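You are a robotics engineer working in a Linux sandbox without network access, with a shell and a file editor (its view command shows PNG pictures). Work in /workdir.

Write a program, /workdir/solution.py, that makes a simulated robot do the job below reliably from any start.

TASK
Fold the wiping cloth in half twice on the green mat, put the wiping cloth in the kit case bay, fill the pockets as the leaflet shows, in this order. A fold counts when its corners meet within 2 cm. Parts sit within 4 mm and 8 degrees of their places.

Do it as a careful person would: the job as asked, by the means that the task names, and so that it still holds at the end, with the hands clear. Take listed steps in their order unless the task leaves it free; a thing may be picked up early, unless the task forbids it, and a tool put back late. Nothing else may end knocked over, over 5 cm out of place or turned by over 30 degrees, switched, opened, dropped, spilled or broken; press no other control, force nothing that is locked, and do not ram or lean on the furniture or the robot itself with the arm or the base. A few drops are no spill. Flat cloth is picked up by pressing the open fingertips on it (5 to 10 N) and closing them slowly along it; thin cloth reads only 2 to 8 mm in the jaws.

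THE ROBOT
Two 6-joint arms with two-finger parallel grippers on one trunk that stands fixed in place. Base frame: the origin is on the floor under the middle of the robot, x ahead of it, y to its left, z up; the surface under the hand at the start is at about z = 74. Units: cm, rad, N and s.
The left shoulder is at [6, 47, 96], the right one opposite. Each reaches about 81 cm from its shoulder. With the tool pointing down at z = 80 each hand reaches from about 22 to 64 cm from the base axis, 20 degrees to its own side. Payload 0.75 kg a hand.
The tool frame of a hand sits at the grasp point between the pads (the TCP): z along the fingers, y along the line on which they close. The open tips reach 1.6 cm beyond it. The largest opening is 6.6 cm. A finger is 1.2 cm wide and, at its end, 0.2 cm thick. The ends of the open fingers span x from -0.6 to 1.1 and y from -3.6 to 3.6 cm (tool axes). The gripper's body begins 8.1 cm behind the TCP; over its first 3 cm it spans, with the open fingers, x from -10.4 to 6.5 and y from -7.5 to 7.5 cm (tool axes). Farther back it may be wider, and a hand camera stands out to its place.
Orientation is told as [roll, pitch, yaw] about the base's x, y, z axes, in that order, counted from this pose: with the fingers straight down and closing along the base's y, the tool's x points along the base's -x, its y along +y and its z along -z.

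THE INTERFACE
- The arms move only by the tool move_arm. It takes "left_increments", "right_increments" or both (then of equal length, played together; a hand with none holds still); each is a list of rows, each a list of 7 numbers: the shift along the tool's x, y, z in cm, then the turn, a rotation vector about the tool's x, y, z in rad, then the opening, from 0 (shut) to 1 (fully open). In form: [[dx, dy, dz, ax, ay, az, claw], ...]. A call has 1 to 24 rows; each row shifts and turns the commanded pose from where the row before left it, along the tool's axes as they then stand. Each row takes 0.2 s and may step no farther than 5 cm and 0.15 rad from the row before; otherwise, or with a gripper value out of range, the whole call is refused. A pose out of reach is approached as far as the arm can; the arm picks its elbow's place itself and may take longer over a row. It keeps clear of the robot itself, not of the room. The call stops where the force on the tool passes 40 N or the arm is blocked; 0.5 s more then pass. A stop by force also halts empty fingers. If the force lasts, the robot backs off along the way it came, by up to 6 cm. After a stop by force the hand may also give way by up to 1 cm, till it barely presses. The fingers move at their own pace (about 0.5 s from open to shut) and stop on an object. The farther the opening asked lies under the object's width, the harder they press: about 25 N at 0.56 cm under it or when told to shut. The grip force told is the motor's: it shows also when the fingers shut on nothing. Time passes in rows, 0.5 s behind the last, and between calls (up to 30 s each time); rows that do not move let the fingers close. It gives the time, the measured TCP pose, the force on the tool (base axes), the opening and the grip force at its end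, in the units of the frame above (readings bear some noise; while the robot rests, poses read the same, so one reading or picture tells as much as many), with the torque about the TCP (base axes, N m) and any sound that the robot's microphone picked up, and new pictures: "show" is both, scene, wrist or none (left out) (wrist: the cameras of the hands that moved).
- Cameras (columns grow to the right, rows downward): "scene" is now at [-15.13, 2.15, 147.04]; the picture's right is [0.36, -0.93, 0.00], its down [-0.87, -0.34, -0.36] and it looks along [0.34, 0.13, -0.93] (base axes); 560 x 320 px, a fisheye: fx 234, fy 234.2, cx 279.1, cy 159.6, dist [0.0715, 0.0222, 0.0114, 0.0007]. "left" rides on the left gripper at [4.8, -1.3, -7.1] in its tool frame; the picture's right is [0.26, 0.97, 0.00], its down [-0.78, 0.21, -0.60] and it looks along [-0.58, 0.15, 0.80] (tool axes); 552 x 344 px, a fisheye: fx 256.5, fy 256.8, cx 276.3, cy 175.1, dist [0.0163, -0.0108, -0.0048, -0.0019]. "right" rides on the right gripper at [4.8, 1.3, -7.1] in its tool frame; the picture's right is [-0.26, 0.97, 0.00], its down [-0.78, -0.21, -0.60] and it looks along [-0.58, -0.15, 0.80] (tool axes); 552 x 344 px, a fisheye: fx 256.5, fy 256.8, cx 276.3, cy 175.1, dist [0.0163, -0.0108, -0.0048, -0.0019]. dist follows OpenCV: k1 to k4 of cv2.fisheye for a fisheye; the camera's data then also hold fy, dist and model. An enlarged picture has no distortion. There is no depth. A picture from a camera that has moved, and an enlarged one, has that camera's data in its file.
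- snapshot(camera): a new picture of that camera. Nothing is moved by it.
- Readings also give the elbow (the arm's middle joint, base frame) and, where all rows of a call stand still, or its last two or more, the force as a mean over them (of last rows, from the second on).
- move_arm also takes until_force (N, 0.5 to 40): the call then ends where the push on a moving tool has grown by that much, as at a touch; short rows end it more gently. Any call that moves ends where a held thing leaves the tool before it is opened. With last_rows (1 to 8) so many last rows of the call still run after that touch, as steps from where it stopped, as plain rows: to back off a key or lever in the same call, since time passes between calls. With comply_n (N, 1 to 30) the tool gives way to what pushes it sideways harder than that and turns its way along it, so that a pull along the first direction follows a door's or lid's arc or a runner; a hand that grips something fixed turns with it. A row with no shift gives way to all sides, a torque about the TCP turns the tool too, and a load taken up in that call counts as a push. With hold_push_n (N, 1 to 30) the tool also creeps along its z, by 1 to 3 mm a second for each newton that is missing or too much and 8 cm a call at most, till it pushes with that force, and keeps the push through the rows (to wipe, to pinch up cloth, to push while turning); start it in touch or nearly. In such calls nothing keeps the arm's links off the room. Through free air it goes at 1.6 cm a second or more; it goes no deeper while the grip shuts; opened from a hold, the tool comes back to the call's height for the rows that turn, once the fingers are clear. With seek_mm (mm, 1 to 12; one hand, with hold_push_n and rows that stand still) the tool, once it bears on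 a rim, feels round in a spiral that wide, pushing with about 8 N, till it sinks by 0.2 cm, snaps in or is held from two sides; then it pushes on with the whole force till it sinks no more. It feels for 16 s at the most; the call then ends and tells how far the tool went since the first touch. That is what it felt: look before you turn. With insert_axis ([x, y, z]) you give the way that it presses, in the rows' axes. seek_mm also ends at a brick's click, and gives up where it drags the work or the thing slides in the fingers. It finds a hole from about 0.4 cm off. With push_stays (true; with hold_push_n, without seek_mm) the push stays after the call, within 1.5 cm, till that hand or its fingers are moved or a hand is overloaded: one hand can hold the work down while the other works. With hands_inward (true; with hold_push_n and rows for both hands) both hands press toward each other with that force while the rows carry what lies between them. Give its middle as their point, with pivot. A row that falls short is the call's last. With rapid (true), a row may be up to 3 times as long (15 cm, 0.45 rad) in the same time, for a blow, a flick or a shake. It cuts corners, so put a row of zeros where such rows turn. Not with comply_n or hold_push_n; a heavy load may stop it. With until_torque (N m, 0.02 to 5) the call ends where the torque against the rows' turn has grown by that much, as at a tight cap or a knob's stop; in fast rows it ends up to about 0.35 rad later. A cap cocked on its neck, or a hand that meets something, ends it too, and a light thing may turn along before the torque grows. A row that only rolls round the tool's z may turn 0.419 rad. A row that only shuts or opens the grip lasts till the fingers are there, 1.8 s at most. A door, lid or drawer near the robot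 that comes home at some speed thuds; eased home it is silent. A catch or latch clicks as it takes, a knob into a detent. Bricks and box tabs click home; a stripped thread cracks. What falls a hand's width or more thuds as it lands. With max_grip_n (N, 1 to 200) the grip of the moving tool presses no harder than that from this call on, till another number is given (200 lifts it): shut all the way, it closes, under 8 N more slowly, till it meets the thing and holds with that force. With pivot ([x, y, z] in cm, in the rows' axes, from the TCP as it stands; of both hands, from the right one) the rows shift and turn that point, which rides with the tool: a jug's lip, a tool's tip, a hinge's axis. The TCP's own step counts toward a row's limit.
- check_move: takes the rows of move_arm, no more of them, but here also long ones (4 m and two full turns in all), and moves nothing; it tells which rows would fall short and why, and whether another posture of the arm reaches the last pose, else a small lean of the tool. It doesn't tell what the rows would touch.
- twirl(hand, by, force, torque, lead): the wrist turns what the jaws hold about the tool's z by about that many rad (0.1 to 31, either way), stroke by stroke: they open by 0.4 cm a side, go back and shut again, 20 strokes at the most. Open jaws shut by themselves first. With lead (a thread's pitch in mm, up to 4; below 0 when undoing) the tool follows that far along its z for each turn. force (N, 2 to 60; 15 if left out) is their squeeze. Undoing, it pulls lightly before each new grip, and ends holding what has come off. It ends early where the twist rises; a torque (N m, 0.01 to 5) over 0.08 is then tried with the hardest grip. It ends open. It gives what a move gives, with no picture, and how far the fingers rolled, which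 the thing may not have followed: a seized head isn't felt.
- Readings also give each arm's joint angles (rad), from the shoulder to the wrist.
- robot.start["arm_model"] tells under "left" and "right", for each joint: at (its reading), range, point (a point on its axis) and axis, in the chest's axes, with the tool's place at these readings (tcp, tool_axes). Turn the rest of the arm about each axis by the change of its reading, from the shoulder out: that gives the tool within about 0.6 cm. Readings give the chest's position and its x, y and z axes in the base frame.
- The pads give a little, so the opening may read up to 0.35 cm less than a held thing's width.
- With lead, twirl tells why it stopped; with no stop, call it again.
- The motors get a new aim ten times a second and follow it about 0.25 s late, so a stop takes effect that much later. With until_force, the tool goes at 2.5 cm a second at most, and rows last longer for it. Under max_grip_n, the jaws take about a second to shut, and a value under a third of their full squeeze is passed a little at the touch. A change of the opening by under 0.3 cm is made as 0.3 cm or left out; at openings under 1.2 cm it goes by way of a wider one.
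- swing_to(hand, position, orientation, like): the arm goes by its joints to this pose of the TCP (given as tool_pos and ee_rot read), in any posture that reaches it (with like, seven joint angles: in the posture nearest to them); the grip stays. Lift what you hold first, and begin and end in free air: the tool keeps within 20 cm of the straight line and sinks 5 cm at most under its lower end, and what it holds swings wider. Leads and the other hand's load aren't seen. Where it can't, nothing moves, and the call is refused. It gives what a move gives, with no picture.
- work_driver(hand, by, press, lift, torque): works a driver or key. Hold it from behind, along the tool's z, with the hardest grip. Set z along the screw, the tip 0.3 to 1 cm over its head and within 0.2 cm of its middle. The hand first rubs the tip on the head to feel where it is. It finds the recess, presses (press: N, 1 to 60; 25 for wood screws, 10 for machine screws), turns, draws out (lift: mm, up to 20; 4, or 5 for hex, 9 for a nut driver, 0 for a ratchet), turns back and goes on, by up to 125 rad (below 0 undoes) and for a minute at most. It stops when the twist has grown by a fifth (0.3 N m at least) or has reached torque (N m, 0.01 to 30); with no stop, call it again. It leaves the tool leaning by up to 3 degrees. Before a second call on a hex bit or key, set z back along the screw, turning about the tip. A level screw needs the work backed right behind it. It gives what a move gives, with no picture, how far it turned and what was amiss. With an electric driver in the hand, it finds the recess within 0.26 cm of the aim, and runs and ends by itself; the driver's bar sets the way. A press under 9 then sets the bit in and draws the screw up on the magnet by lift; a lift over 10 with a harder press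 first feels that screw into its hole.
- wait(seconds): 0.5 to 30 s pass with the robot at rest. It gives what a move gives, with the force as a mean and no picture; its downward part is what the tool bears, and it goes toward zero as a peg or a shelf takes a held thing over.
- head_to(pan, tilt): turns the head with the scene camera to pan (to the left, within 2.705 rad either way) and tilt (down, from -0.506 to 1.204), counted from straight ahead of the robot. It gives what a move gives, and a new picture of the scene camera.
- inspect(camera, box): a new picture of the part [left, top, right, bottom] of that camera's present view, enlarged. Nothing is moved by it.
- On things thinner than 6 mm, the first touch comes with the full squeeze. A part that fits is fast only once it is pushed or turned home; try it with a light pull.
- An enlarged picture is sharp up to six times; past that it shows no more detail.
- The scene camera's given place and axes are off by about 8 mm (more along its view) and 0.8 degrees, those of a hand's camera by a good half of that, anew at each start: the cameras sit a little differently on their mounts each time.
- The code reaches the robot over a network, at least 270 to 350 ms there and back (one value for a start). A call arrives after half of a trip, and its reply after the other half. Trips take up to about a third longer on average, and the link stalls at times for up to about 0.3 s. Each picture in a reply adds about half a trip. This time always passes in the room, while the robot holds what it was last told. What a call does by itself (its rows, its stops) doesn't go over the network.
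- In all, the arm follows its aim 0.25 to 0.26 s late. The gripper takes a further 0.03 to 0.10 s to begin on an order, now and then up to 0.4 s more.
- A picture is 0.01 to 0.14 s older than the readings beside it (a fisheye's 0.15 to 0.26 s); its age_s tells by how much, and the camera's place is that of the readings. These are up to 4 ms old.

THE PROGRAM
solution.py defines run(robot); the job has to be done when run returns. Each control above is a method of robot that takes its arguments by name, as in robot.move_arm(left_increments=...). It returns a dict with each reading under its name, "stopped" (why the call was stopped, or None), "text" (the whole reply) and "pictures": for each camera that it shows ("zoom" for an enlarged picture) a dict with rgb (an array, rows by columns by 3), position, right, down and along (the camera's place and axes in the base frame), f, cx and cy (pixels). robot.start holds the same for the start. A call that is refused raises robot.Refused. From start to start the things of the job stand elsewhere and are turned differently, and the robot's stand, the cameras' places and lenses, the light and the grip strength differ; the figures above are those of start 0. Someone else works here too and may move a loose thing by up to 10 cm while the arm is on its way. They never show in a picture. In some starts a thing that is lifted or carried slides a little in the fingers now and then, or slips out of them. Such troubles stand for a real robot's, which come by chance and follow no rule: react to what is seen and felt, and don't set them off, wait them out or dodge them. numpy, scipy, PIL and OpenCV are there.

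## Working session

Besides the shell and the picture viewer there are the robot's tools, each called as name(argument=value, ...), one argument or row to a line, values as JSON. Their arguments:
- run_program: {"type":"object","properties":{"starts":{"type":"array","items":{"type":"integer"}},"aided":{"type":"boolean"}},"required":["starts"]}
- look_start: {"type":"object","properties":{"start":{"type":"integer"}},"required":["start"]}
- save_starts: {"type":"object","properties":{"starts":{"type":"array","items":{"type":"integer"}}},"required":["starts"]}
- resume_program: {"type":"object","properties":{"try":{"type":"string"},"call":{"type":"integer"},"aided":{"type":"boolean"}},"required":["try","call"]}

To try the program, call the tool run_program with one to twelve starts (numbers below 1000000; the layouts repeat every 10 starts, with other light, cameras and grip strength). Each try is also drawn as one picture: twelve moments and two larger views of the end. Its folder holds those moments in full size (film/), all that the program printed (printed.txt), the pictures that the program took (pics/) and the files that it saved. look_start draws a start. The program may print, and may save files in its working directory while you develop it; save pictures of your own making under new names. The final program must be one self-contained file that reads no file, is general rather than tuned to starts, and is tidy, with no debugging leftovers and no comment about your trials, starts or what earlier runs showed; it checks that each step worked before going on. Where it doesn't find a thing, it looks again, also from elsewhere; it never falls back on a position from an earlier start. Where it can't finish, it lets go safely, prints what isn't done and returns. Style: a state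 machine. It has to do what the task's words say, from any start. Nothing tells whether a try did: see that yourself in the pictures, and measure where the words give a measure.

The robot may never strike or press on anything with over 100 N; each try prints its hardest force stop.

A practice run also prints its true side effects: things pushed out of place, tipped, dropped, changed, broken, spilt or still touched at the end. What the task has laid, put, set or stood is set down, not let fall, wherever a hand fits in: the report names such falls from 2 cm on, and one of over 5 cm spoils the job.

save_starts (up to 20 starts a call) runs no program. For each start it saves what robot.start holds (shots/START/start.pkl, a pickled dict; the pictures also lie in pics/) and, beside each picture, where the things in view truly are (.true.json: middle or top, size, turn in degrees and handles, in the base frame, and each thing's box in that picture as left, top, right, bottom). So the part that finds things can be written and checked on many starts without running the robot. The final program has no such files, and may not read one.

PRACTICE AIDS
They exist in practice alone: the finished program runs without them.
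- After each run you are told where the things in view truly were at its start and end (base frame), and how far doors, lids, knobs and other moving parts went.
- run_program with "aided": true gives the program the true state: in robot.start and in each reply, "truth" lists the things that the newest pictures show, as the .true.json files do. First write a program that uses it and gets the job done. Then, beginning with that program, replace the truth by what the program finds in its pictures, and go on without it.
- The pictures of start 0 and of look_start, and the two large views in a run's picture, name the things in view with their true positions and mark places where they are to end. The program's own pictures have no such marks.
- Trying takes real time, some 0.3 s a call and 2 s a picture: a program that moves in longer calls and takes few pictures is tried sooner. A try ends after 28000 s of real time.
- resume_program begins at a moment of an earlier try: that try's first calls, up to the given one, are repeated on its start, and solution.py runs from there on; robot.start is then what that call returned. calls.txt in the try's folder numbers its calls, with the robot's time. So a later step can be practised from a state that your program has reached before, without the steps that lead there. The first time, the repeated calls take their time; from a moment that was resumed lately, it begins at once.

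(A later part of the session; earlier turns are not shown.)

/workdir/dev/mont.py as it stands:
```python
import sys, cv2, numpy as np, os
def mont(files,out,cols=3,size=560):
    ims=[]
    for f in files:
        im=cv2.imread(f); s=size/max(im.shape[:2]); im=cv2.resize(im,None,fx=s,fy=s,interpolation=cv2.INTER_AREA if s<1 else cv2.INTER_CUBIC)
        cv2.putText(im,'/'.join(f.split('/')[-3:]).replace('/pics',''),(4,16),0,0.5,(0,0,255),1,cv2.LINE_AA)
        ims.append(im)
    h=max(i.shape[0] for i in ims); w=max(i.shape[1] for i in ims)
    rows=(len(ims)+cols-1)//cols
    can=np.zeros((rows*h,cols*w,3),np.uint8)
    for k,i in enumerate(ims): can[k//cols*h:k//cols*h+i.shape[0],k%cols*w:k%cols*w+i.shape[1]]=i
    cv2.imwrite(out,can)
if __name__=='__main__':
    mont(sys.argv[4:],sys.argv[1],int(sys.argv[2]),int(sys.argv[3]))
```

View /workdir/view/a.png

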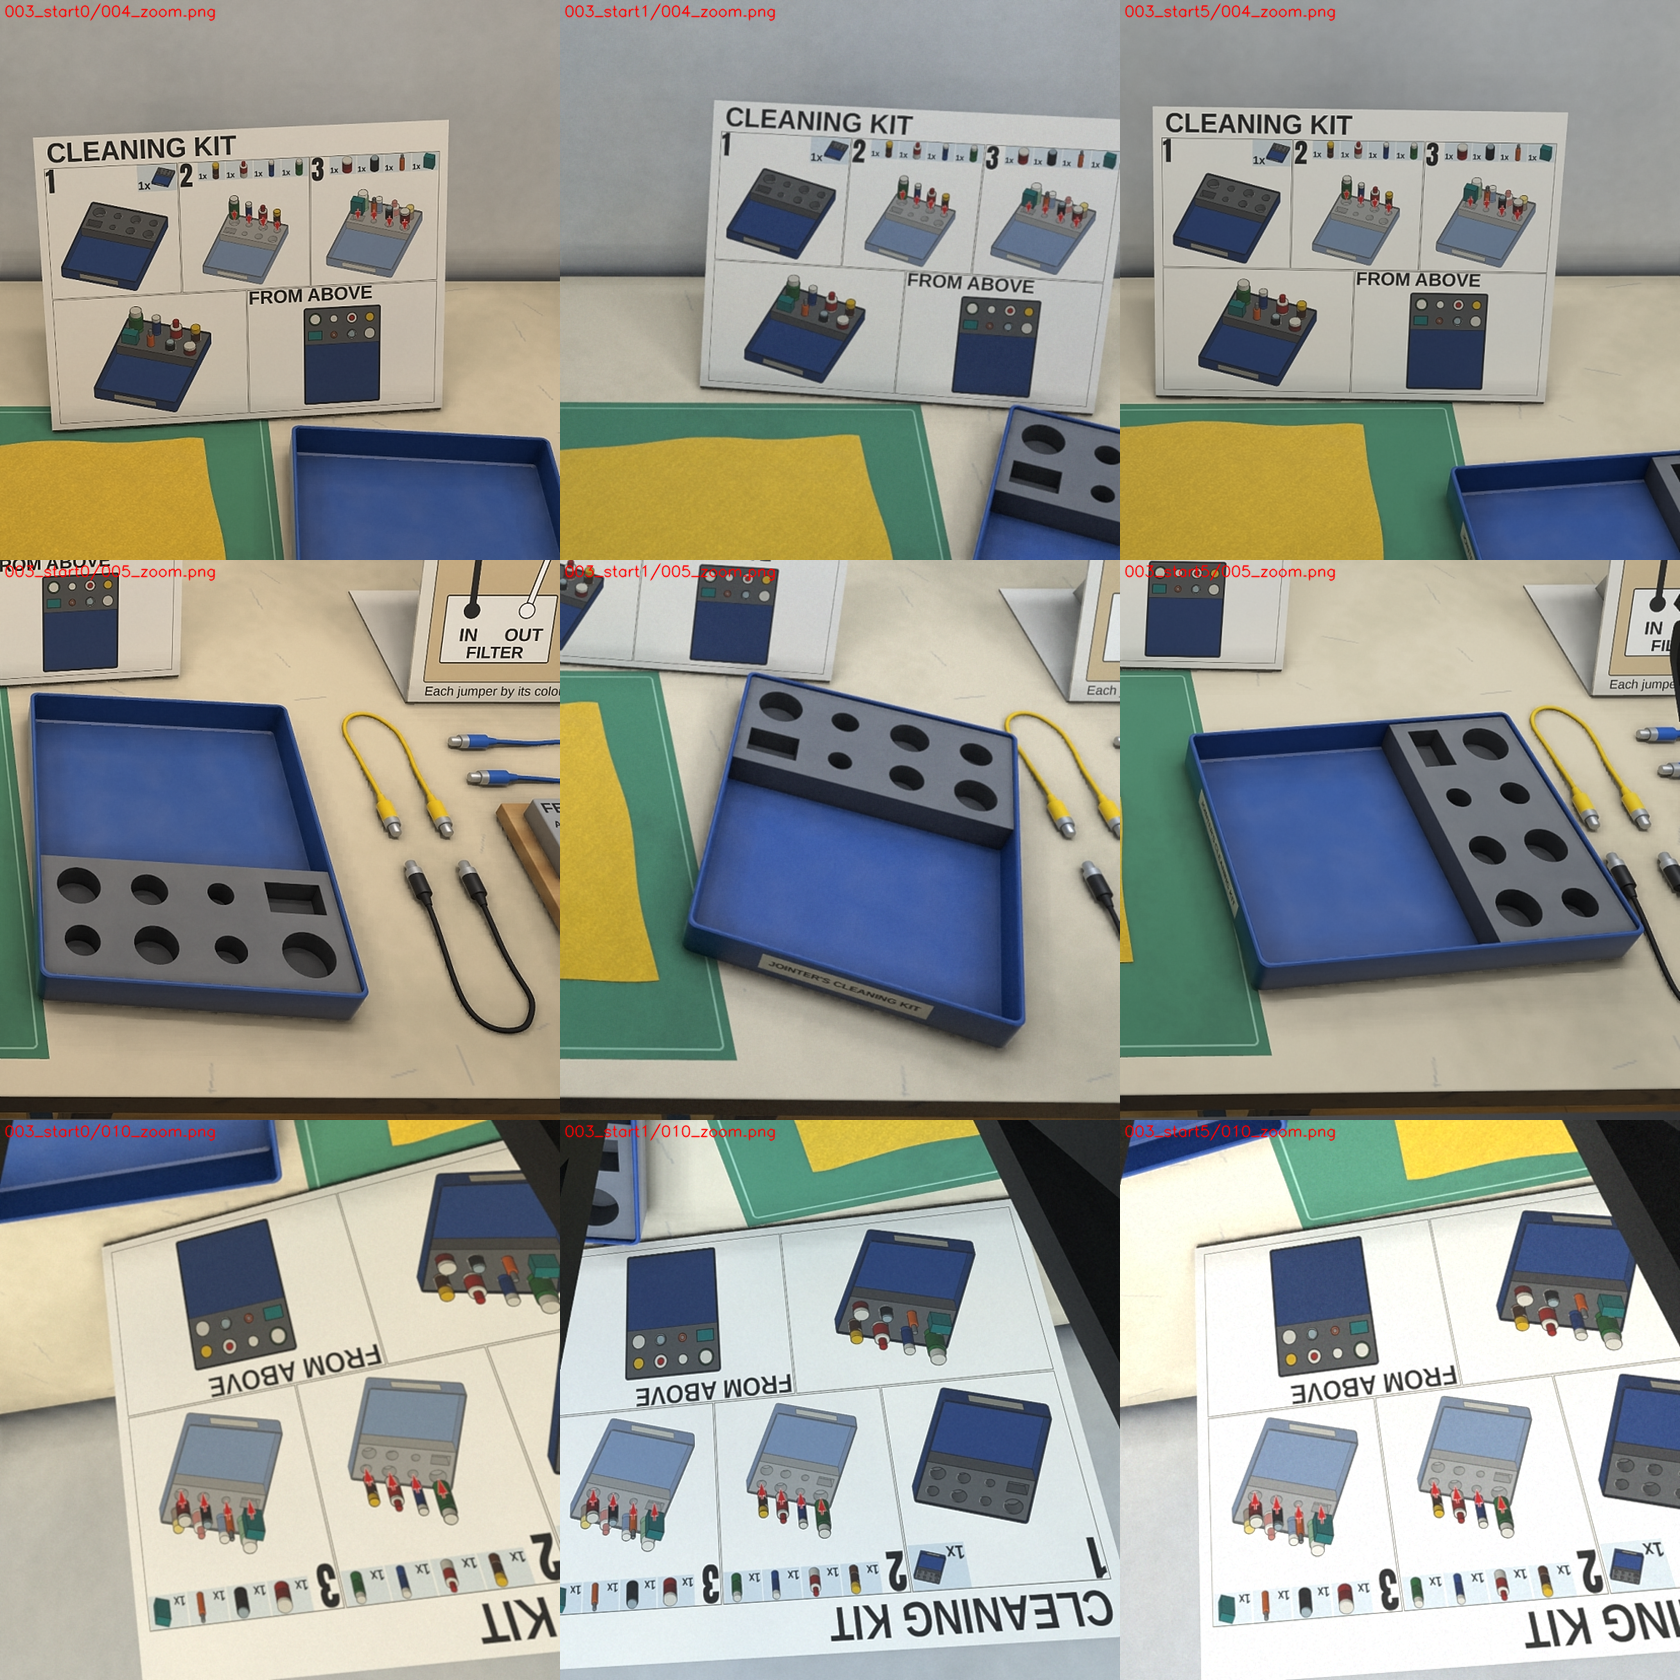

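```bash
cd /workdir; cat > dev/xlib.py <<'E'
import numpy as np, pickle, time, os
from scipy.spatial.transform import Rotation as Rot
R0=np.diag([-1.,1,-1])
SH={'left':np.array([6,47,96.]),'right':np.array([6,-47,96.])}
def Rof(rpy): return Rot.from_euler('xyz',rpy).as_matrix()@R0
def rpy_of(R): return Rot.from_matrix(R@R0).as_euler('xyz')
def Rz(a): return Rot.from_rotvec([0,0,a]).as_matrix()
def Ry(a): return Rot.from_rotvec([0,a,0]).as_matrix()
def lean(az,tilt,roll=0): return Rz(az)@Ry(-tilt)@Rz(roll)@R0
def azim(h,p): return np.arctan2(p[1]-SH[h][1],p[0]-SH[h][0])
def proj(cam,p):
    d=np.array(p)-cam['position']; x,y,z=d@cam['right'],d@cam['down'],d@cam['along']
    rr=np.hypot(x,y); th=np.arctan2(rr,z); k=cam['dist']; td=th*(1+k[0]*th**2+k[1]*th**4+k[2]*th**6+k[3]*th**8)
    return cam['cx']+cam['f']*td*x/rr, cam['cy']+cam['fy']*td*y/rr
class X:
    def __init__(s,robot):
        s.robot=robot; s.r=robot.start; s.log=[]; s.n=0; s.t0=time.time(); print('wall',s.t0, os.getcwd())
        s.cmd={h:s.pose(h) for h in SH}; s.claw={h:s.r[h+'_finger_gap']/6.6 if s.r[h+'_finger_gap']>1 else 0 for h in SH}
        s.claw={h:min(1,v) for h,v in s.claw.items()}
        s.truth={}; s.upd(s.r); s.scene=robot.start.get('pictures',{}).get('scene')
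    def upd(s,r):
        for t in r.get('truth') or []: s.truth[t['name']]=t
    def pose(s,h): return np.array(s.r[h+'_tool_pos'],float),Rof(s.r[h+'_ee_rot'])
    def call(s,name,**kw):
        t=time.time(); r=getattr(s.robot,name)(**kw); s.n+=1
        if 'left_tool_pos' in r: s.r=r
        s.upd(r)
        if 'scene' in (r.get('pictures') or {}): s.scene=r['pictures']['scene']
        s.log.append(dict(n=s.n,name=name,kw=kw,wall=time.time()-t,cmd=dict(s.cmd),r={k:v for k,v in r.items() if k!='pictures'},pics={c:{a:b for a,b in p.items() if a!='rgb'} for c,p in (r.get('pictures') or {}).items()}))
        return r
    def save(s): pickle.dump(s.log,open('log.pkl','wb'))
    def rows(s,h,way,step=4.0,turn=0.14):
        p,R=s.cmd[h]; c=s.claw[h]; out=[]
        for w in way:
            q,Q=np.array(w[0],float),(w[1] if w[1] is not None else R); c2=w[2] if len(w)>2 and w[2] is not None else c
            rv=Rot.from_matrix(R.T@Q).as_rotvec()
            n=max(1,int(np.ceil(np.linalg.norm(q-p)/step)),int(np.ceil(np.linalg.norm(rv)/turn)),w[3] if len(w)>3 else 1)
            d=(q-p)/n
            for i in range(n):
                out.append([*map(float,R.T@d),*map(float,rv/n),float(c+(c2-c)*(i+1)/n)]); R=R@Rot.from_rotvec(rv/n).as_matrix()
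            p=q;c=c2
        s.cmd[h]=(p,R); s.claw[h]=c
        return out
    def go(s,step=4.0,left=None,right=None,quiet=False,**kw):
        rows={h:s.rows(h,w,step) for h,w in (('left',left),('right',right)) if w is not None}
        n=max(map(len,rows.values()))
        for h in rows: rows[h]+= [[0,0,0,0,0,0,s.claw[h]]]*(n-len(rows[h]))
        for i in range(0,n,24):
            k=dict(kw)
            if i+24<n: k.pop('show',None)
            r=s.call('move_arm',**{h+'_increments':v[i:i+24] for h,v in rows.items()},**k)
            if r['stopped']: break
        if not quiet:
          for h in rows:
            p,R=s.pose(h)
            print(s.n,'t',r['t'],h,'at',p,'err',np.round(p-s.cmd[h][0],2),'rot',np.round(np.degrees(Rot.from_matrix(R@s.cmd[h][1].T).as_rotvec()),1),'F',r[h+'_force'],'gap',r[h+'_finger_gap'],r[h+'_grip_force'],'stop',r['stopped'],'wall %.1f'%s.log[-1]['wall'], r['text'].split('\nt:')[0] if not r['text'].startswith('t:') else '')
        return r
    def swing(s,h,p,R):
        s.cmd[h]=(np.array(p,float),R)
        return s.call('swing_to',hand=h,position=list(map(float,p)),orientation=list(map(float,rpy_of(R))))
    def zoom(s,p,w,cam='scene',pic=None):
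        u,v=proj(pic or s.scene,p)
        return s.call('inspect',camera=cam,box=[int(max(0,u-w)),int(max(0,v-w)),int(min(551,u+w)),int(min(319,v+w))])
E
cat > dev/e1.py <<'E'
def run(robot):
    x=X(robot)
    x.swing('right',[30,-45,108],R0); x.swing('left',[30,50,108],R0)
    x.call('head_to',pan=0,tilt=0.8)
    T=x.truth
    for n in ('green mat','kit case'):
        x.zoom(T[n].get('top') or T[n]['centre'],70 if n=='green mat' else 47)
    m=np.array(T['green mat']['top'])
    for h,sg in (('right',-1),('left',1)):
        P=[([30,sg*30,100],0,0,0),([36,sg*12,100],0,0,0),([32,sg*5,92],0,0,0),([32,sg*5,92],0,0,sg*0.8),([32,sg*5,92],0,0,-sg*0.8),([32,sg*5,92],0,0,sg*1.5),([32,sg*5,92],0.4,0,0),([40,sg*5,92],0.6,0,0),([45,sg*20,94],0,0,sg*0.9),([50,sg*25,96],0,0,sg*2.0),([35,sg*35,94],0,0,0),([35,sg*35,94],0,0,-sg*1.0),([28,sg*25,93],0,0,0),([36,sg*12,100],0,0,0)]
        for p,tilt,_,roll in P:
            az=azim(h,p)
            R=lean(az,tilt,0) if tilt else Rz(-roll)@R0
            x.go(**{h:[(p,R)]},show='wrist')
        # small steps
        for d in ([0.1,0,0],[0.1,0,0],[0.1,0,0],[0.3,0,0],[-0.3,0,0],[-0.3,0,0],[0,0,0],[0,0,0],[0,0,.3],[0,0,.3],[0,0,.3],[0,0,-.3],[0,0,-.3],[0,0,-.3],[0,.3,0],[0,.3,0],[0,-.3,0],[0,-.3,0]):
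            x.go(**{h:[(x.cmd[h][0]+d,None)]})
        r=x.call('snapshot',camera=h)
        x.call('inspect',camera=h,box=[0,0,551,343])
        x.call('inspect',camera=h,box=[150,50,400,300])
        x.zoom(x.pose(h)[0]+[0,0,7],47)
        x.go(**{h:[(x.cmd[h][0],Rz(sg*1.57)@R0)]})
        x.zoom(x.pose(h)[0]+[0,0,7],47)
        x.go(**{h:[([30,sg*48,108],R0)]})
    x.save()
    print('end',time.time())
E
cat dev/xlib.py dev/e1.py > solution.py
```

```text
(no output)
```

run_program(
  starts=[0,1,5],
  aided=true,
)

```text
start 0: the program ran to its end; ended at 135 s after 83 calls; force stops 0; side effects: none; picture: runs/004_start0/film.png
truly, at the start (base frame, cm): wiping cloth middle [48.6, 9.9, 74.1], its own corners [[30.6, 25.4, 74.1], [33.3, -6.9, 74.1], [65.5, -4.9, 74.1], [62.9, 27.3, 74.1]], 100% lying open; green mat top [48.5, 10.0, 74.0], turned -90.0 degrees; kit case bay top [52.5, -25.7, 74.4], turned 86.0 degrees; kit case middle [46.6, -25.3, 76.0], turned 86.0 degrees; air duster can middle [72.6, 31.2, 78.8], turned -16.0 degrees; swab tube middle [32.3, 37.9, 78.2], turned -21.0 degrees; solvent bottle middle [58.7, 54.8, 78.2], turned -72.0 degrees; grease stick middle [49.1, 57.6, 77.7], turned 135.0 degrees; wipes box middle [37.7, 56.0, 76.9], turned -66.0 degrees; ferrule cleaner middle [59.5, 42.1, 78.0], turned 2.0 degrees; eye loupe middle [31.7, 58.3, 76.5], turned 137.0 degrees; dust cap pot middle [51.2, 33.6, 76.5], turned 147.0 degrees
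truly, at the end (base frame, cm): wiping cloth middle [48.6, 9.9, 74.1], its own corners [[30.6, 25.4, 74.1], [33.3, -6.9, 74.1], [65.5, -4.9, 74.1], [62.9, 27.3, 74.1]], 100% lying open; green mat top [48.5, 10.0, 74.0], turned -90.0 degrees; kit case bay top [52.5, -25.7, 74.4], turned 86.0 degrees; kit case middle [46.6, -25.3, 76.0], turned 86.0 degrees; air duster can middle [72.6, 31.2, 78.8], turned -16.0 degrees; swab tube middle [32.3, 37.9, 78.2], turned -21.0 degrees; solvent bottle middle [58.7, 54.8, 78.2], turned -72.0 degrees; grease stick middle [49.1, 57.6, 77.7], turned 135.0 degrees; wipes box middle [37.7, 56.0, 76.9], turned -66.0 degrees; ferrule cleaner middle [59.5, 42.1, 78.0], turned 2.0 degrees; eye loupe middle [31.7, 58.3, 76.5], turned 137.0 degrees; dust cap pot middle [51.2, 33.6, 76.5], turned 147.0 degrees; black coax jumper middle [34.1, -49.0, 74.3]; black coax plug middle [42.7, -46.6, 74.7], turned 86.0 degrees; black coax plug middle [42.7, -51.4, 74.7], turned 85.0 degrees; yellow coax plug middle [50.3, -46.6, 74.7], turned -93.0 degrees
  0.32 -0.46] rot [0.7 0.4 0.3] F [-3.8, 6.0, -3.0] gap 6.6 0.0 stop None wall 1.8 
61 t 109.2 left at [36.1  12.2  99.51] err [-0.2   0.2  -0.49] rot [0.7 0.4 0.3] F [-4.0, 6.2, -2.2] gap 6.6 0.1 stop None wall 1.8 
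62 t 110.3 left at [36.36 12.2  99.51] err [-0.24  0.2  -0.49] rot [0.7 0.4 0.3] F [-5.2, 4.6, -2.0] gap 6.6 0.1 stop None wall 1.9 
63 t 111.3 left at [36.36 12.2  99.53] err [ 0.06  0.2  -0.47] rot [0.7 0.5 0.3] F [-1.4, 2.0, -1.3] gap 6.6 0.0 stop None wall 2.9 
64 t 112.4 left at [36.23 12.07 99.51] err [ 0.23  0.07 -0.49] rot [0.8 0.5 0.3] F [1.7, -2.6, 1.7] gap 6.6 0.0 stop None wall 1.9 
65 t 113.5 left at [36.21 12.08 99.48] err [ 0.21  0.08 -0.52] rot [0.8 0.5 0.3] F [1.4, -2.9, 2.3] gap 6.6 0.2 stop None wall 1.8 
66 t 114.6 left at [36.18 12.06 99.45] err [ 0.18  0.06 -0.55] rot [0.8 0.5 0.3] F [2.0, -2.5, 1.5] gap 6.6 0.1 stop None wall 1.7 
67 t 115.6 left at [36.14 12.1  99.44] err [ 0.14  0.1  -0.86] rot [0.9 0.6 0.3] F [-0.9, 0.3, -1.0] gap 6.6 0.0 stop None wall 1.7 
68 t 116.7 left at [36.03 12.23 99.47] err [ 0.03  0.23 -1.13] rot [1.3 0.9 0.3] F [-2.1, 2.2, -1.7] gap 6.6 0.1 stop None wall 2.0 
69 t 117.8 left at [35.99 12.26 99.65] err [-0.01  0.26 -1.25] rot [1.4 1.  0.3] F [-3.3, 3.1, -2.1] gap 6.6 0.0 stop None wall 2.8 
70 t 118.9 left at [36.   12.23 99.67] err [-0.    0.23 -0.93] rot [1.4 1.  0.3] F [1.6, -1.6, 0.1] gap 6.6 0.0 stop None wall 1.7 
71 t 120.0 left at [36.09 12.11 99.6 ] err [ 0.09  0.11 -0.7 ] rot [1.  0.7 0.3] F [3.2, -1.8, 2.6] gap 6.6 0.1 stop None wall 1.8 
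72 t 121.0 left at [36.12 12.04 99.44] err [ 0.12  0.04 -0.56] rot [0.9 0.6 0.3] F [2.3, -2.2, 2.0] gap 6.6 0.0 stop None wall 1.6 
73 t 122.0 left at [35.97 12.25 98.99] err [-0.03 -0.05 -1.01] rot [1.3 1.  0.3] F [2.7, -3.4, 2.0] gap 6.6 0.0 stop None wall 1.7 
74 t 123.1 left at [35.99 12.48 98.65] err [-0.01 -0.12 -1.35] rot [1.7 1.2 0.3] F [4.4, -4.7, 1.2] gap 6.6 0.1 stop None wall 1.6 
75 t 124.2 left at [35.99 12.49 98.64] err [-0.01  0.19 -1.36] rot [1.7 1.2 0.3] F [-1.6, 1.5, -1.6] gap 6.6 0.1 stop None wall 2.7 
76 t 125.3 left at [36.03 12.32 98.88] err [ 0.03  0.32 -1.12] rot [1.3 0.9 0.3] F [-2.9, 4.1, -1.8] gap 6.6 0.0 stop None wall 2.0 
81 t 130.6 left at [36.03 12.23 99.01] err [ 0.03  0.23 -0.99] rot [ 1.2  0.9 -0.2] F [-1.7, 2.0, -1.8] gap 6.6 0.1 stop None wall 6.4 
83 t 134.5 left at [ 30.35  47.96 107.53] err [ 0.35 -0.04 -0.47] rot [-0.   1.3  0.2] F [4.4, 0.0, 0.9] gap 6.6 0.1 stop None wall 6.1 
end 1798135325.0992625

start 1: the program ran to its end; ended at 134 s after 83 calls; force stops 0; side effects: none; picture: runs/004_start1/film.png
truly, at the start (base frame, cm): wiping cloth middle [48.6, -0.1, 74.1], its own corners [[30.6, 15.3, 74.1], [33.2, -16.9, 74.1], [65.5, -14.9, 74.1], [62.9, 17.3, 74.1]], 100% lying open; green mat top [48.5, 0.0, 74.0], turned -90.0 degrees; kit case bay top [41.4, -34.6, 74.4], turned -110.0 degrees; kit case middle [46.9, -36.6, 76.0], turned -110.0 degrees; air duster can middle [58.2, 45.7, 78.8], turned 67.0 degrees; swab tube middle [27.6, 26.1, 78.2], turned 11.0 degrees; solvent bottle middle [38.5, 38.1, 78.2], turned -166.0 degrees; grease stick middle [49.1, 36.4, 77.7], turned -159.0 degrees; wipes box middle [48.0, 29.0, 76.9], turned 17.0 degrees; ferrule cleaner middle [68.4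, 27.1, 78.0], turned -70.0 degrees; eye loupe middle [55.3, 38.1, 76.5], turned -148.0 degrees; dust cap pot middle [63.0, 27.1, 76.5], turned -57.0 degrees
truly, at the end (base frame, cm): wiping cloth middle [48.6, -0.1, 74.1], its own corners [[30.6, 15.3, 74.1], [33.2, -16.9, 74.1], [65.5, -14.9, 74.1], [62.9, 17.3, 74.1]], 100% lying open; green mat top [48.5, 0.0, 74.0], turned -90.0 degrees; kit case bay top [41.4, -34.6, 74.4], turned -110.0 degrees; kit case middle [46.9, -36.6, 76.0], turned -110.0 degrees; air duster can middle [58.2, 45.7, 78.8], turned 67.0 degrees; swab tube middle [27.6, 26.1, 78.2], turned 11.0 degrees; solvent bottle middle [38.5, 38.1, 78.2], turned -166.0 degrees; grease stick middle [49.1, 36.4, 77.7], turned -159.0 degrees; wipes box middle [48.0, 29.0, 76.9], turned 17.0 degrees; ferrule cleaner middle [68.4, 27.1, 78.0], turned -70.0 degrees; eye loupe middle [55.3, 38.1, 76.5], turned -148.0 degrees; dust cap pot middle [63.0, 27.1, 76.5], turned -57.0 degrees; black coax jumper middle [34.1, -59.0, 74.3]; black coax plug middle [42.7, -56.6, 74.7], turned 86.0 degrees; black coax plug middle [42.7, -61.4, 74.7], turned 85.0 degrees; yellow coax plug middle [50.3, -56.6, 74.7], turned -93.0 degrees
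0.1 stop None wall 1.7 
61 t 108.9 left at [36.04 12.19 99.44] err [-0.26  0.19 -0.56] rot [ 1.   0.9 -0. ] F [-4.7, 5.0, -1.4] gap 6.59 0.1 stop None wall 1.8 
62 t 110.0 left at [36.29 12.18 99.45] err [-0.31  0.18 -0.55] rot [ 0.9  0.8 -0.1] F [-4.1, 6.1, -2.5] gap 6.59 0.1 stop None wall 1.7 
63 t 111.1 left at [36.3  12.17 99.46] err [-0.    0.17 -0.54] rot [ 0.9  0.8 -0.1] F [0.3, -1.4, 0.6] gap 6.59 0.1 stop None wall 2.5 
64 t 112.3 left at [36.13 12.14 99.13] err [ 0.13  0.14 -0.87] rot [ 1.1  1.  -0. ] F [3.3, -3.3, 2.2] gap 6.59 0.0 stop None wall 2.1 
65 t 113.3 left at [36.11 12.11 99.05] err [ 0.11  0.11 -0.95] rot [ 1.1  0.9 -0. ] F [3.6, -3.8, 1.8] gap 6.59 0.0 stop None wall 1.8 
66 t 114.3 left at [36.1  12.12 99.04] err [ 0.1   0.12 -0.96] rot [ 1.1  0.9 -0. ] F [2.4, -2.8, 0.8] gap 6.59 0.0 stop None wall 1.8 
67 t 115.4 left at [36.02 12.19 99.03] err [ 0.02  0.19 -1.27] rot [ 1.3  1.1 -0. ] F [-1.6, 2.5, -2.3] gap 6.59 0.1 stop None wall 1.7 
68 t 116.5 left at [35.96 12.23 99.14] err [-0.04  0.23 -1.46] rot [ 1.5  1.3 -0. ] F [-3.2, 2.5, -2.3] gap 6.59 0.1 stop None wall 2.2 
69 t 117.5 left at [35.97 12.21 99.46] err [-0.03  0.21 -1.44] rot [ 1.5  1.3 -0. ] F [-1.6, 3.1, -3.0] gap 6.59 0.0 stop None wall 2.7 
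70 t 118.6 left at [36.   12.17 99.48] err [-0.    0.17 -1.12] rot [ 1.3  1.1 -0. ] F [1.3, 0.2, 0.3] gap 6.59 0.1 stop None wall 1.6 
71 t 119.7 left at [36.07 12.02 99.45] err [ 0.07  0.02 -0.85] rot [ 1.   0.8 -0. ] F [2.9, -3.7, 2.3] gap 6.59 0.0 stop None wall 1.9 
72 t 120.7 left at [36.1  12.03 99.21] err [ 0.1   0.03 -0.79] rot [ 1.   0.8 -0. ] F [2.8, -3.8, 1.6] gap 6.59 0.1 stop None wall 1.8 
73 t 121.8 left at [35.96 12.16 98.83] err [-0.04 -0.14 -1.17] rot [ 1.3  1.1 -0.1] F [3.7, -4.8, 2.4] gap 6.59 0.1 stop None wall 1.7 
74 t 122.8 left at [35.95 12.41 98.51] err [-0.05 -0.19 -1.49] rot [ 1.6  1.4 -0.1] F [3.9, -5.8, 1.4] gap 6.59 0.1 stop None wall 1.8 
75 t 124.0 left at [35.95 12.43 98.51] err [-0.05  0.13 -1.49] rot [ 1.6  1.4 -0. ] F [0.6, 0.1, -0.6] gap 6.59 0.0 stop None wall 2.9 
76 t 125.0 left at [36.   12.27 98.78] err [-0.    0.27 -1.22] rot [ 1.3  1.1 -0. ] F [-3.0, 4.0, -2.7] gap 6.59 0.0 stop None wall 1.7 
81 t 130.2 left at [36.01 12.15 99.06] err [ 0.01  0.15 -0.94] rot [ 1.3  0.9 -0.4] F [-0.5, 1.6, 0.8] gap 6.59 0.1 stop None wall 6.1 
83 t 134.0 left at [ 30.23  47.82 107.47] err [ 0.23 -0.18 -0.53] rot [0.  1.3 0. ] F [2.0, 0.2, -1.0] gap 6.59 0.1 stop None wall 5.9 
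end 1798135325.4834101

start 5: the program ran to its end; ended at 130 s after 83 calls; force stops 0; side effects: none; picture: runs/004_start5/film.png
truly, at the start (base frame, cm): wiping cloth middle [51.0, 3.8, 74.1], its own corners [[34.1, 20.3, 74.1], [34.7, -12.0, 74.1], [67.0, -12.0, 74.1], [66.4, 20.3, 74.1]], 100% lying open; green mat top [48.5, 0.0, 74.0], turned -90.0 degrees; kit case bay top [45.5, -30.7, 74.4], turned -175.0 degrees; kit case middle [46.0, -36.5, 76.0], turned -175.0 degrees; air duster can middle [63.5, 35.6, 78.8], turned 47.0 degrees; swab tube middle [46.2, 27.2, 78.2], turned -122.0 degrees; solvent bottle middle [68.9, 28.1, 78.2], turned 156.0 degrees; grease stick middle [70.5, 36.7, 77.7], turned -84.0 degrees; wipes box middle [50.7, 36.4, 76.9], turned 174.0 degrees; ferrule cleaner middle [32.7, 40.3, 78.0], turned -67.0 degrees; eye loupe middle [73.7, 21.3, 76.5], turned -116.0 degrees; dust cap pot middle [35.1, 29.7, 76.5], turned 148.0 degrees
truly, at the end (base frame, cm): wiping cloth middle [51.0, 3.8, 74.1], its own corners [[34.1, 20.3, 74.1], [34.7, -12.0, 74.1], [67.0, -12.0, 74.1], [66.4, 20.3, 74.1]], 100% lying open; green mat top [48.5, 0.0, 74.0], turned -90.0 degrees; kit case bay top [45.5, -30.7, 74.4], turned -175.0 degrees; kit case middle [46.0, -36.5, 76.0], turned -175.0 degrees; air duster can middle [63.5, 35.6, 78.8], turned 47.0 degrees; swab tube middle [46.2, 27.2, 78.2], turned -122.0 degrees; solvent bottle middle [68.9, 28.1, 78.2], turned 156.0 degrees; grease stick middle [70.5, 36.7, 77.7], turned -84.0 degrees; wipes box middle [50.7, 36.4, 76.9], turned 174.0 degrees; ferrule cleaner middle [32.7, 40.3, 78.0], turned -67.0 degrees; eye loupe middle [73.7, 21.3, 76.5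], turned -116.0 degrees; dust cap pot middle [35.1, 29.7, 76.5], turned 148.0 degrees; black coax jumper middle [34.1, -59.0, 74.3]; black coax plug middle [42.7, -56.6, 74.7], turned 86.0 degrees; black coax plug middle [42.7, -61.4, 74.7], turned 85.0 degrees; yellow coax plug middle [50.3, -56.6, 74.7], turned -93.0 degrees
ot [0.8 0.5 0.1] F [-4.2, 5.3, -2.5] gap 6.59 0.0 stop None wall 1.8 
61 t 105.4 left at [36.12 12.17 99.48] err [-0.18  0.17 -0.52] rot [0.8 0.5 0.1] F [-3.7, 4.5, -1.6] gap 6.59 0.1 stop None wall 1.8 
62 t 106.4 left at [36.36 12.21 99.45] err [-0.24  0.21 -0.55] rot [0.8 0.5 0.2] F [-4.7, 5.7, -2.6] gap 6.59 0.0 stop None wall 1.9 
63 t 107.5 left at [36.36 12.2  99.46] err [ 0.06  0.2  -0.54] rot [0.8 0.5 0.2] F [-2.3, 2.2, -1.7] gap 6.59 0.0 stop None wall 2.9 
64 t 108.5 left at [36.16 12.04 99.46] err [ 0.16  0.04 -0.54] rot [0.8 0.5 0.1] F [1.8, -2.5, 2.5] gap 6.59 0.2 stop None wall 2.1 
65 t 109.5 left at [36.08 12.1  99.31] err [ 0.08  0.1  -0.69] rot [1.  0.7 0.1] F [2.4, -3.2, 1.4] gap 6.59 0.2 stop None wall 1.7 
66 t 110.5 left at [36.07 12.11 99.29] err [ 0.07  0.11 -0.71] rot [1.  0.7 0.1] F [1.6, -2.5, 1.8] gap 6.59 0.0 stop None wall 1.7 
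67 t 111.5 left at [36.03 12.1  99.29] err [ 0.03  0.1  -1.01] rot [1.1 0.8 0.1] F [0.9, 0.8, 0.0] gap 6.59 0.1 stop None wall 1.8 
68 t 112.6 left at [35.94 12.2  99.37] err [-0.06  0.2  -1.23] rot [1.4 1.  0.1] F [-3.2, 3.0, -1.8] gap 6.59 0.1 stop None wall 1.6 
69 t 113.6 left at [35.94 12.22 99.62] err [-0.06  0.22 -1.28] rot [1.4 1.1 0.1] F [-1.7, 2.7, -2.5] gap 6.59 0.0 stop None wall 2.6 
70 t 114.6 left at [35.95 12.2  99.64] err [-0.05  0.2  -0.96] rot [1.4 1.  0. ] F [0.0, 0.6, -0.2] gap 6.59 0.1 stop None wall 1.6 
71 t 115.6 left at [36.08 12.03 99.67] err [ 0.08  0.03 -0.63] rot [1.  0.7 0.1] F [2.6, -2.8, 2.9] gap 6.59 0.1 stop None wall 1.7 
72 t 116.6 left at [36.06 12.03 99.38] err [ 0.06  0.03 -0.62] rot [0.9 0.6 0.1] F [1.9, -3.5, 2.5] gap 6.59 0.1 stop None wall 1.9 
73 t 117.7 left at [36.01 12.25 99.05] err [ 0.01 -0.05 -0.95] rot [1.3 0.9 0.1] F [2.9, -3.8, 2.1] gap 6.59 0.0 stop None wall 1.8 
74 t 118.7 left at [36.01 12.46 98.76] err [ 0.01 -0.14 -1.24] rot [1.5 1.2 0.2] F [3.1, -3.9, 2.0] gap 6.59 0.0 stop None wall 2.1 
75 t 119.7 left at [36.   12.47 98.76] err [-0.    0.17 -1.24] rot [1.5 1.2 0.2] F [1.0, -1.8, 1.9] gap 6.59 0.0 stop None wall 3.3 
76 t 120.7 left at [35.91 12.36 98.81] err [-0.09  0.36 -1.19] rot [1.4 1.1 0.1] F [-3.1, 3.4, -2.4] gap 6.59 0.1 stop None wall 1.8 
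81 t 125.7 left at [35.97 12.23 99.14] err [-0.03  0.23 -0.86] rot [ 1.3  1.  -0.3] F [-2.0, 2.6, -0.9] gap 6.59 0.0 stop None wall 6.1 
83 t 129.5 left at [ 30.14  47.94 107.59] err [ 0.14 -0.06 -0.41] rot [-0.   1.1  0.3] F [1.9, 0.0, 0.5] gap 6.59 0.2 stop None wall 6.4 
end 1798135332.571424
```

```bash
cd /workdir; ls runs/004_start0; sed -n 1,40p runs/004_start0/printed.txt | cut -c1-170; cd runs/004_start0/pics; ls *zoom.png; cd ../../..; python3 dev/mont.py view/a.png 3 560 runs/004_start0/pics/0{39,40,41,43,80,82}_zoom.png
```

```text
calls.txt
film
film.png
log.pkl
pics
printed.txt
solution.py
wall 1798135018.5737348 /workdir/runs/004_start0
6 t 8.4 right at [ 29.87 -30.32  99.97] err [-0.13 -0.32 -0.03] rot [-0.1  0.1 -0.1] F [-1.0, -0.4, 2.5] gap 6.6 0.0 stop None wall 4.8 
7 t 10.4 right at [ 35.8  -12.41  99.42] err [-0.2  -0.41 -0.58] rot [-0.8  0.6  0.1] F [-3.5, -4.4, -2.4] gap 6.6 0.0 stop None wall 5.0 
8 t 12.0 right at [31.97 -5.48 91.51] err [-0.03 -0.48 -0.49] rot [-1.1  0.6  0.1] F [-2.6, -4.8, 0.6] gap 6.6 0.1 stop None wall 5.2 
9 t 14.2 right at [31.92 -5.31 91.39] err [-0.08 -0.31 -0.61] rot [-0.9  0.5 -0.5] F [-1.0, -4.5, -0.2] gap 6.6 0.0 stop None wall 5.4 
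10 t 17.7 right at [31.89 -5.17 91.35] err [-0.11 -0.17 -0.65] rot [-0.8  0.5  0.5] F [-1.9, -4.7, -0.6] gap 6.6 0.0 stop None wall 7.7 
11 t 22.1 right at [31.92 -5.22 91.31] err [-0.08 -0.22 -0.69] rot [-0.9  0.4 -0.5] F [-2.6, -5.2, -0.7] gap 6.6 0.0 stop None wall 10.1 
12 t 24.2 right at [32.02 -5.23 90.07] err [ 0.02 -0.23 -1.93] rot [-2.1  1.6  0.2] F [3.9, 4.9, -0.7] gap 6.6 0.0 stop None wall 5.2 
13 t 25.6 right at [39.4  -5.32 91.16] err [-0.6  -0.32 -0.84] rot [-1.4  0.9  0.2] F [-2.9, -4.7, 0.2] gap 6.6 0.0 stop None wall 4.6 
14 t 27.7 right at [ 44.59 -20.08  93.26] err [-0.41 -0.08 -0.74] rot [-0.3  0.6 -0.1] F [-4.6, -4.3, -0.7] gap 6.6 0.1 stop None wall 4.7 
15 t 30.3 right at [ 49.6  -25.1   95.25] err [-0.4  -0.1  -0.75] rot [-0.6  0.9 -0.3] F [-5.2, -2.7, 0.0] gap 6.6 0.1 stop None wall 6.1 
16 t 34.4 right at [ 34.92 -34.87  93.21] err [-0.08  0.13 -0.79] rot [-0.8  1.4  0.4] F [4.4, 1.5, 0.4] gap 6.6 0.2 stop None wall 8.6 
17 t 37.0 right at [ 34.89 -35.05  93.19] err [-0.11 -0.05 -0.81] rot [-0.8  1.4  0.3] F [4.0, 1.9, -0.6] gap 6.6 0.1 stop None wall 7.0 
18 t 39.7 right at [ 27.91 -25.33  92.71] err [-0.09 -0.33 -0.29] rot [-0.6  0.6 -0.5] F [-0.1, 0.1, 0.9] gap 6.6 0.0 stop None wall 6.2 
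19 t 41.7 right at [ 35.77 -12.44  99.35] err [-0.23 -0.44 -0.65] rot [-0.6  0.5  0. ] F [-3.3, -4.5, -2.2] gap 6.6 0.1 stop None wall 5.7 
20 t 43.0 right at [ 35.89 -12.26  99.46] err [-0.21 -0.26 -0.54] rot [-0.5  0.5  0. ] F [-4.4, -5.6, -2.5] gap 6.6 0.0 stop None wall 2.2 
21 t 44.0 right at [ 35.99 -12.2   99.4 ] err [-0.21 -0.2  -0.6 ] rot [-0.6  0.5  0. ] F [-4.4, -4.7, -2.2] gap 6.6 0.1 stop None wall 3.0 
22 t 45.1 right at [ 36.03 -12.15  99.45] err [-0.27 -0.15 -0.55] rot [-0.6  0.6  0. ] F [-4.6, -5.2, -1.6] gap 6.6 0.0 stop None wall 1.8 
23 t 46.1 right at [ 36.3  -12.2   99.39] err [-0.3  -0.2  -0.61] rot [-0.6  0.6 -0.2] F [-4.2, -4.8, -2.9] gap 6.6 0.1 stop None wall 1.9 
24 t 47.2 right at [ 36.31 -12.18  99.4 ] err [ 0.01 -0.18 -0.6 ] rot [-0.6  0.6 -0.1] F [-1.4, -2.1, -1.7] gap 6.6 0.0 stop None wall 1.7 
25 t 48.3 right at [ 36.1  -12.01  99.37] err [ 0.1  -0.01 -0.63] rot [-0.7  0.6  0. ] F [1.6, 1.8, 1.4] gap 6.6 0.0 stop None wall 1.7 
26 t 49.3 right at [ 36.06 -12.05  99.24] err [ 0.06 -0.05 -0.76] rot [-0.8  0.7  0. ] F [2.2, 2.3, 1.6] gap 6.6 0.0 stop None wall 2.8 
27 t 50.4 right at [ 36.05 -12.06  99.22] err [ 0.05 -0.06 -0.78] rot [-0.8  0.7  0. ] F [2.6, 1.8, 1.7] gap 6.6 0.1 stop None wall 1.6 
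28 t 51.4 right at [ 35.95 -12.16  99.24] err [-0.05 -0.16 -1.06] rot [-1.1  1.   0. ] F [-1.3, -2.1, -2.1] gap 6.6 0.1 stop None wall 1.5 
29 t 52.5 right at [ 35.96 -12.17  99.4 ] err [-0.04 -0.17 -1.2 ] rot [-1.1  1.   0. ] F [-2.7, -3.0, -1.5] gap 6.6 0.1 stop None wall 1.4 
30 t 53.6 right at [ 35.95 -12.14  99.69] err [-0.05 -0.14 -1.21] rot [-1.1  1.   0. ] F [-2.6, -3.2, -3.4] gap 6.6 0.1 stop None wall 1.7 
31 t 54.6 right at [ 36.   -12.1   99.71] err [-0.   -0.1  -0.89] rot [-1.   0.9  0. ] F [0.3, 0.7, 0.1] gap 6.6 0.0 stop None wall 2.6 
32 t 55.7 right at [ 36.05 -12.01  99.57] err [ 0.05 -0.01 -0.73] rot [-0.8  0.7  0. ] F [2.1, 2.4, 2.1] gap 6.6 0.1 stop None wall 1.8 
33 t 56.8 right at [ 36.03 -12.06  99.3 ] err [ 0.03 -0.06 -0.7 ] rot [-0.8  0.7  0. ] F [2.5, 1.1, 1.9] gap 6.6 0.1 stop None wall 1.6 
34 t 57.8 right at [ 35.92 -11.97  99.26] err [-0.08 -0.27 -0.74] rot [-0.8  0.7 -0.1] F [-2.9, -4.8, -2.6] gap 6.6 0.0 stop None wall 1.6 
35 t 58.9 right at [ 35.91 -11.72  99.39] err [-0.09 -0.32 -0.61] rot [-0.6  0.6 -0.1] F [-4.1, -5.3, -2.4] gap 6.6 0.0 stop None wall 1.5 
36 t 60.0 right at [ 35.91 -11.71  99.4 ] err [-0.09 -0.01 -0.6 ] rot [-0.6  0.5 -0.1] F [-0.7, 0.5, -0.3] gap 6.6 0.2 stop None wall 3.0 
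37 t 61.1 right at [ 35.92 -11.94  99.19] err [-0.08  0.06 -0.81] rot [-0.9  0.8 -0.2] F [3.0, 2.9, 2.6] gap 6.6 0.0 stop None wall 1.9 
42 t 66.5 right at [ 35.93 -12.02  99.05] err [-0.07 -0.02 -0.95] rot [-1.   0.9  0.4] F [1.6, 2.5, 1.2] gap 6.6 0.0 stop None wall 5.5 
44 t 70.4 right at [ 30.12 -47.89 107.46] err [ 0.12  0.11 -0.54] rot [ 0.   1.4 -0.2] F [3.6, 0.2, 0.6] gap 6.6 0.1 stop None wall 6.4 
45 t 72.5 left at [29.58 30.48 99.56] err [-0.42  0.48 -0.44] rot [ 0.5  0.8 -0. ] F [-3.4, 1.9, -0.9] gap 6.6 0.2 stop None wall 4.9 
46 t 74.5 left at [35.93 12.5  99.31] err [-0.07  0.5  -0.69] rot [ 0.6  0.5 -0.2] F [-4.3, 4.4, -2.0] gap 6.6 0.0 stop None wall 5.4 
47 t 76.2 left at [31.99  5.65 91.41] err [-0.01  0.65 -0.59] rot [ 1.1  0.7 -0.2] F [-3.8, 5.7, -0.7] gap 6.6 0.1 stop None wall 3.8 
48 t 78.4 left at [31.93  5.35 91.3 ] err [-0.07  0.35 -0.7 ] rot [0.9 0.6 0.3] F [-2.7, 3.9, -0.4] gap 6.6 0.1 stop None wall 5.1 
49 t 81.9 left at [31.92  5.3  91.29] err [-0.08  0.3  -0.71] rot [ 0.9  0.7 -0.3] F [-1.0, 2.0, 0.3] gap 6.6 0.0 stop None wall 8.2 
004_zoom.png
005_zoom.png
048_zoom.png
049_zoom.png
050_zoom.png
053_zoom.png
097_zoom.png
098_zoom.png
099_zoom.png
102_zoom.png[ WARN:0@0.010] global loadsave.cpp:275 findDecoder imread_('runs/004_start0/pics/039_zoom.png'): can't open/read file: check file path/integrity
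Traceback (most recent call last):
  File "/workdir/dev/mont.py", line 14, in <module>
    mont(sys.argv[4:],sys.argv[1],int(sys.argv[2]),int(sys.argv[3]))
    ~~~~^^^^^^^^^^^^^^^^^^^^^^^^^^^^^^^^^^^^^^^^^^^^^^^^^^^^^^^^^^^^
  File "/workdir/dev/mont.py", line 5, in mont
    im=cv2.imread(f); s=size/max(im.shape[:2]); im=cv2.resize(im,None,fx=s,fy=s,interpolation=cv2.INTER_AREA if s<1 else cv2.INTER_CUBIC)
                                 ^^^^^^^^
AttributeError: 'NoneType' object has no attribute 'shape'
```

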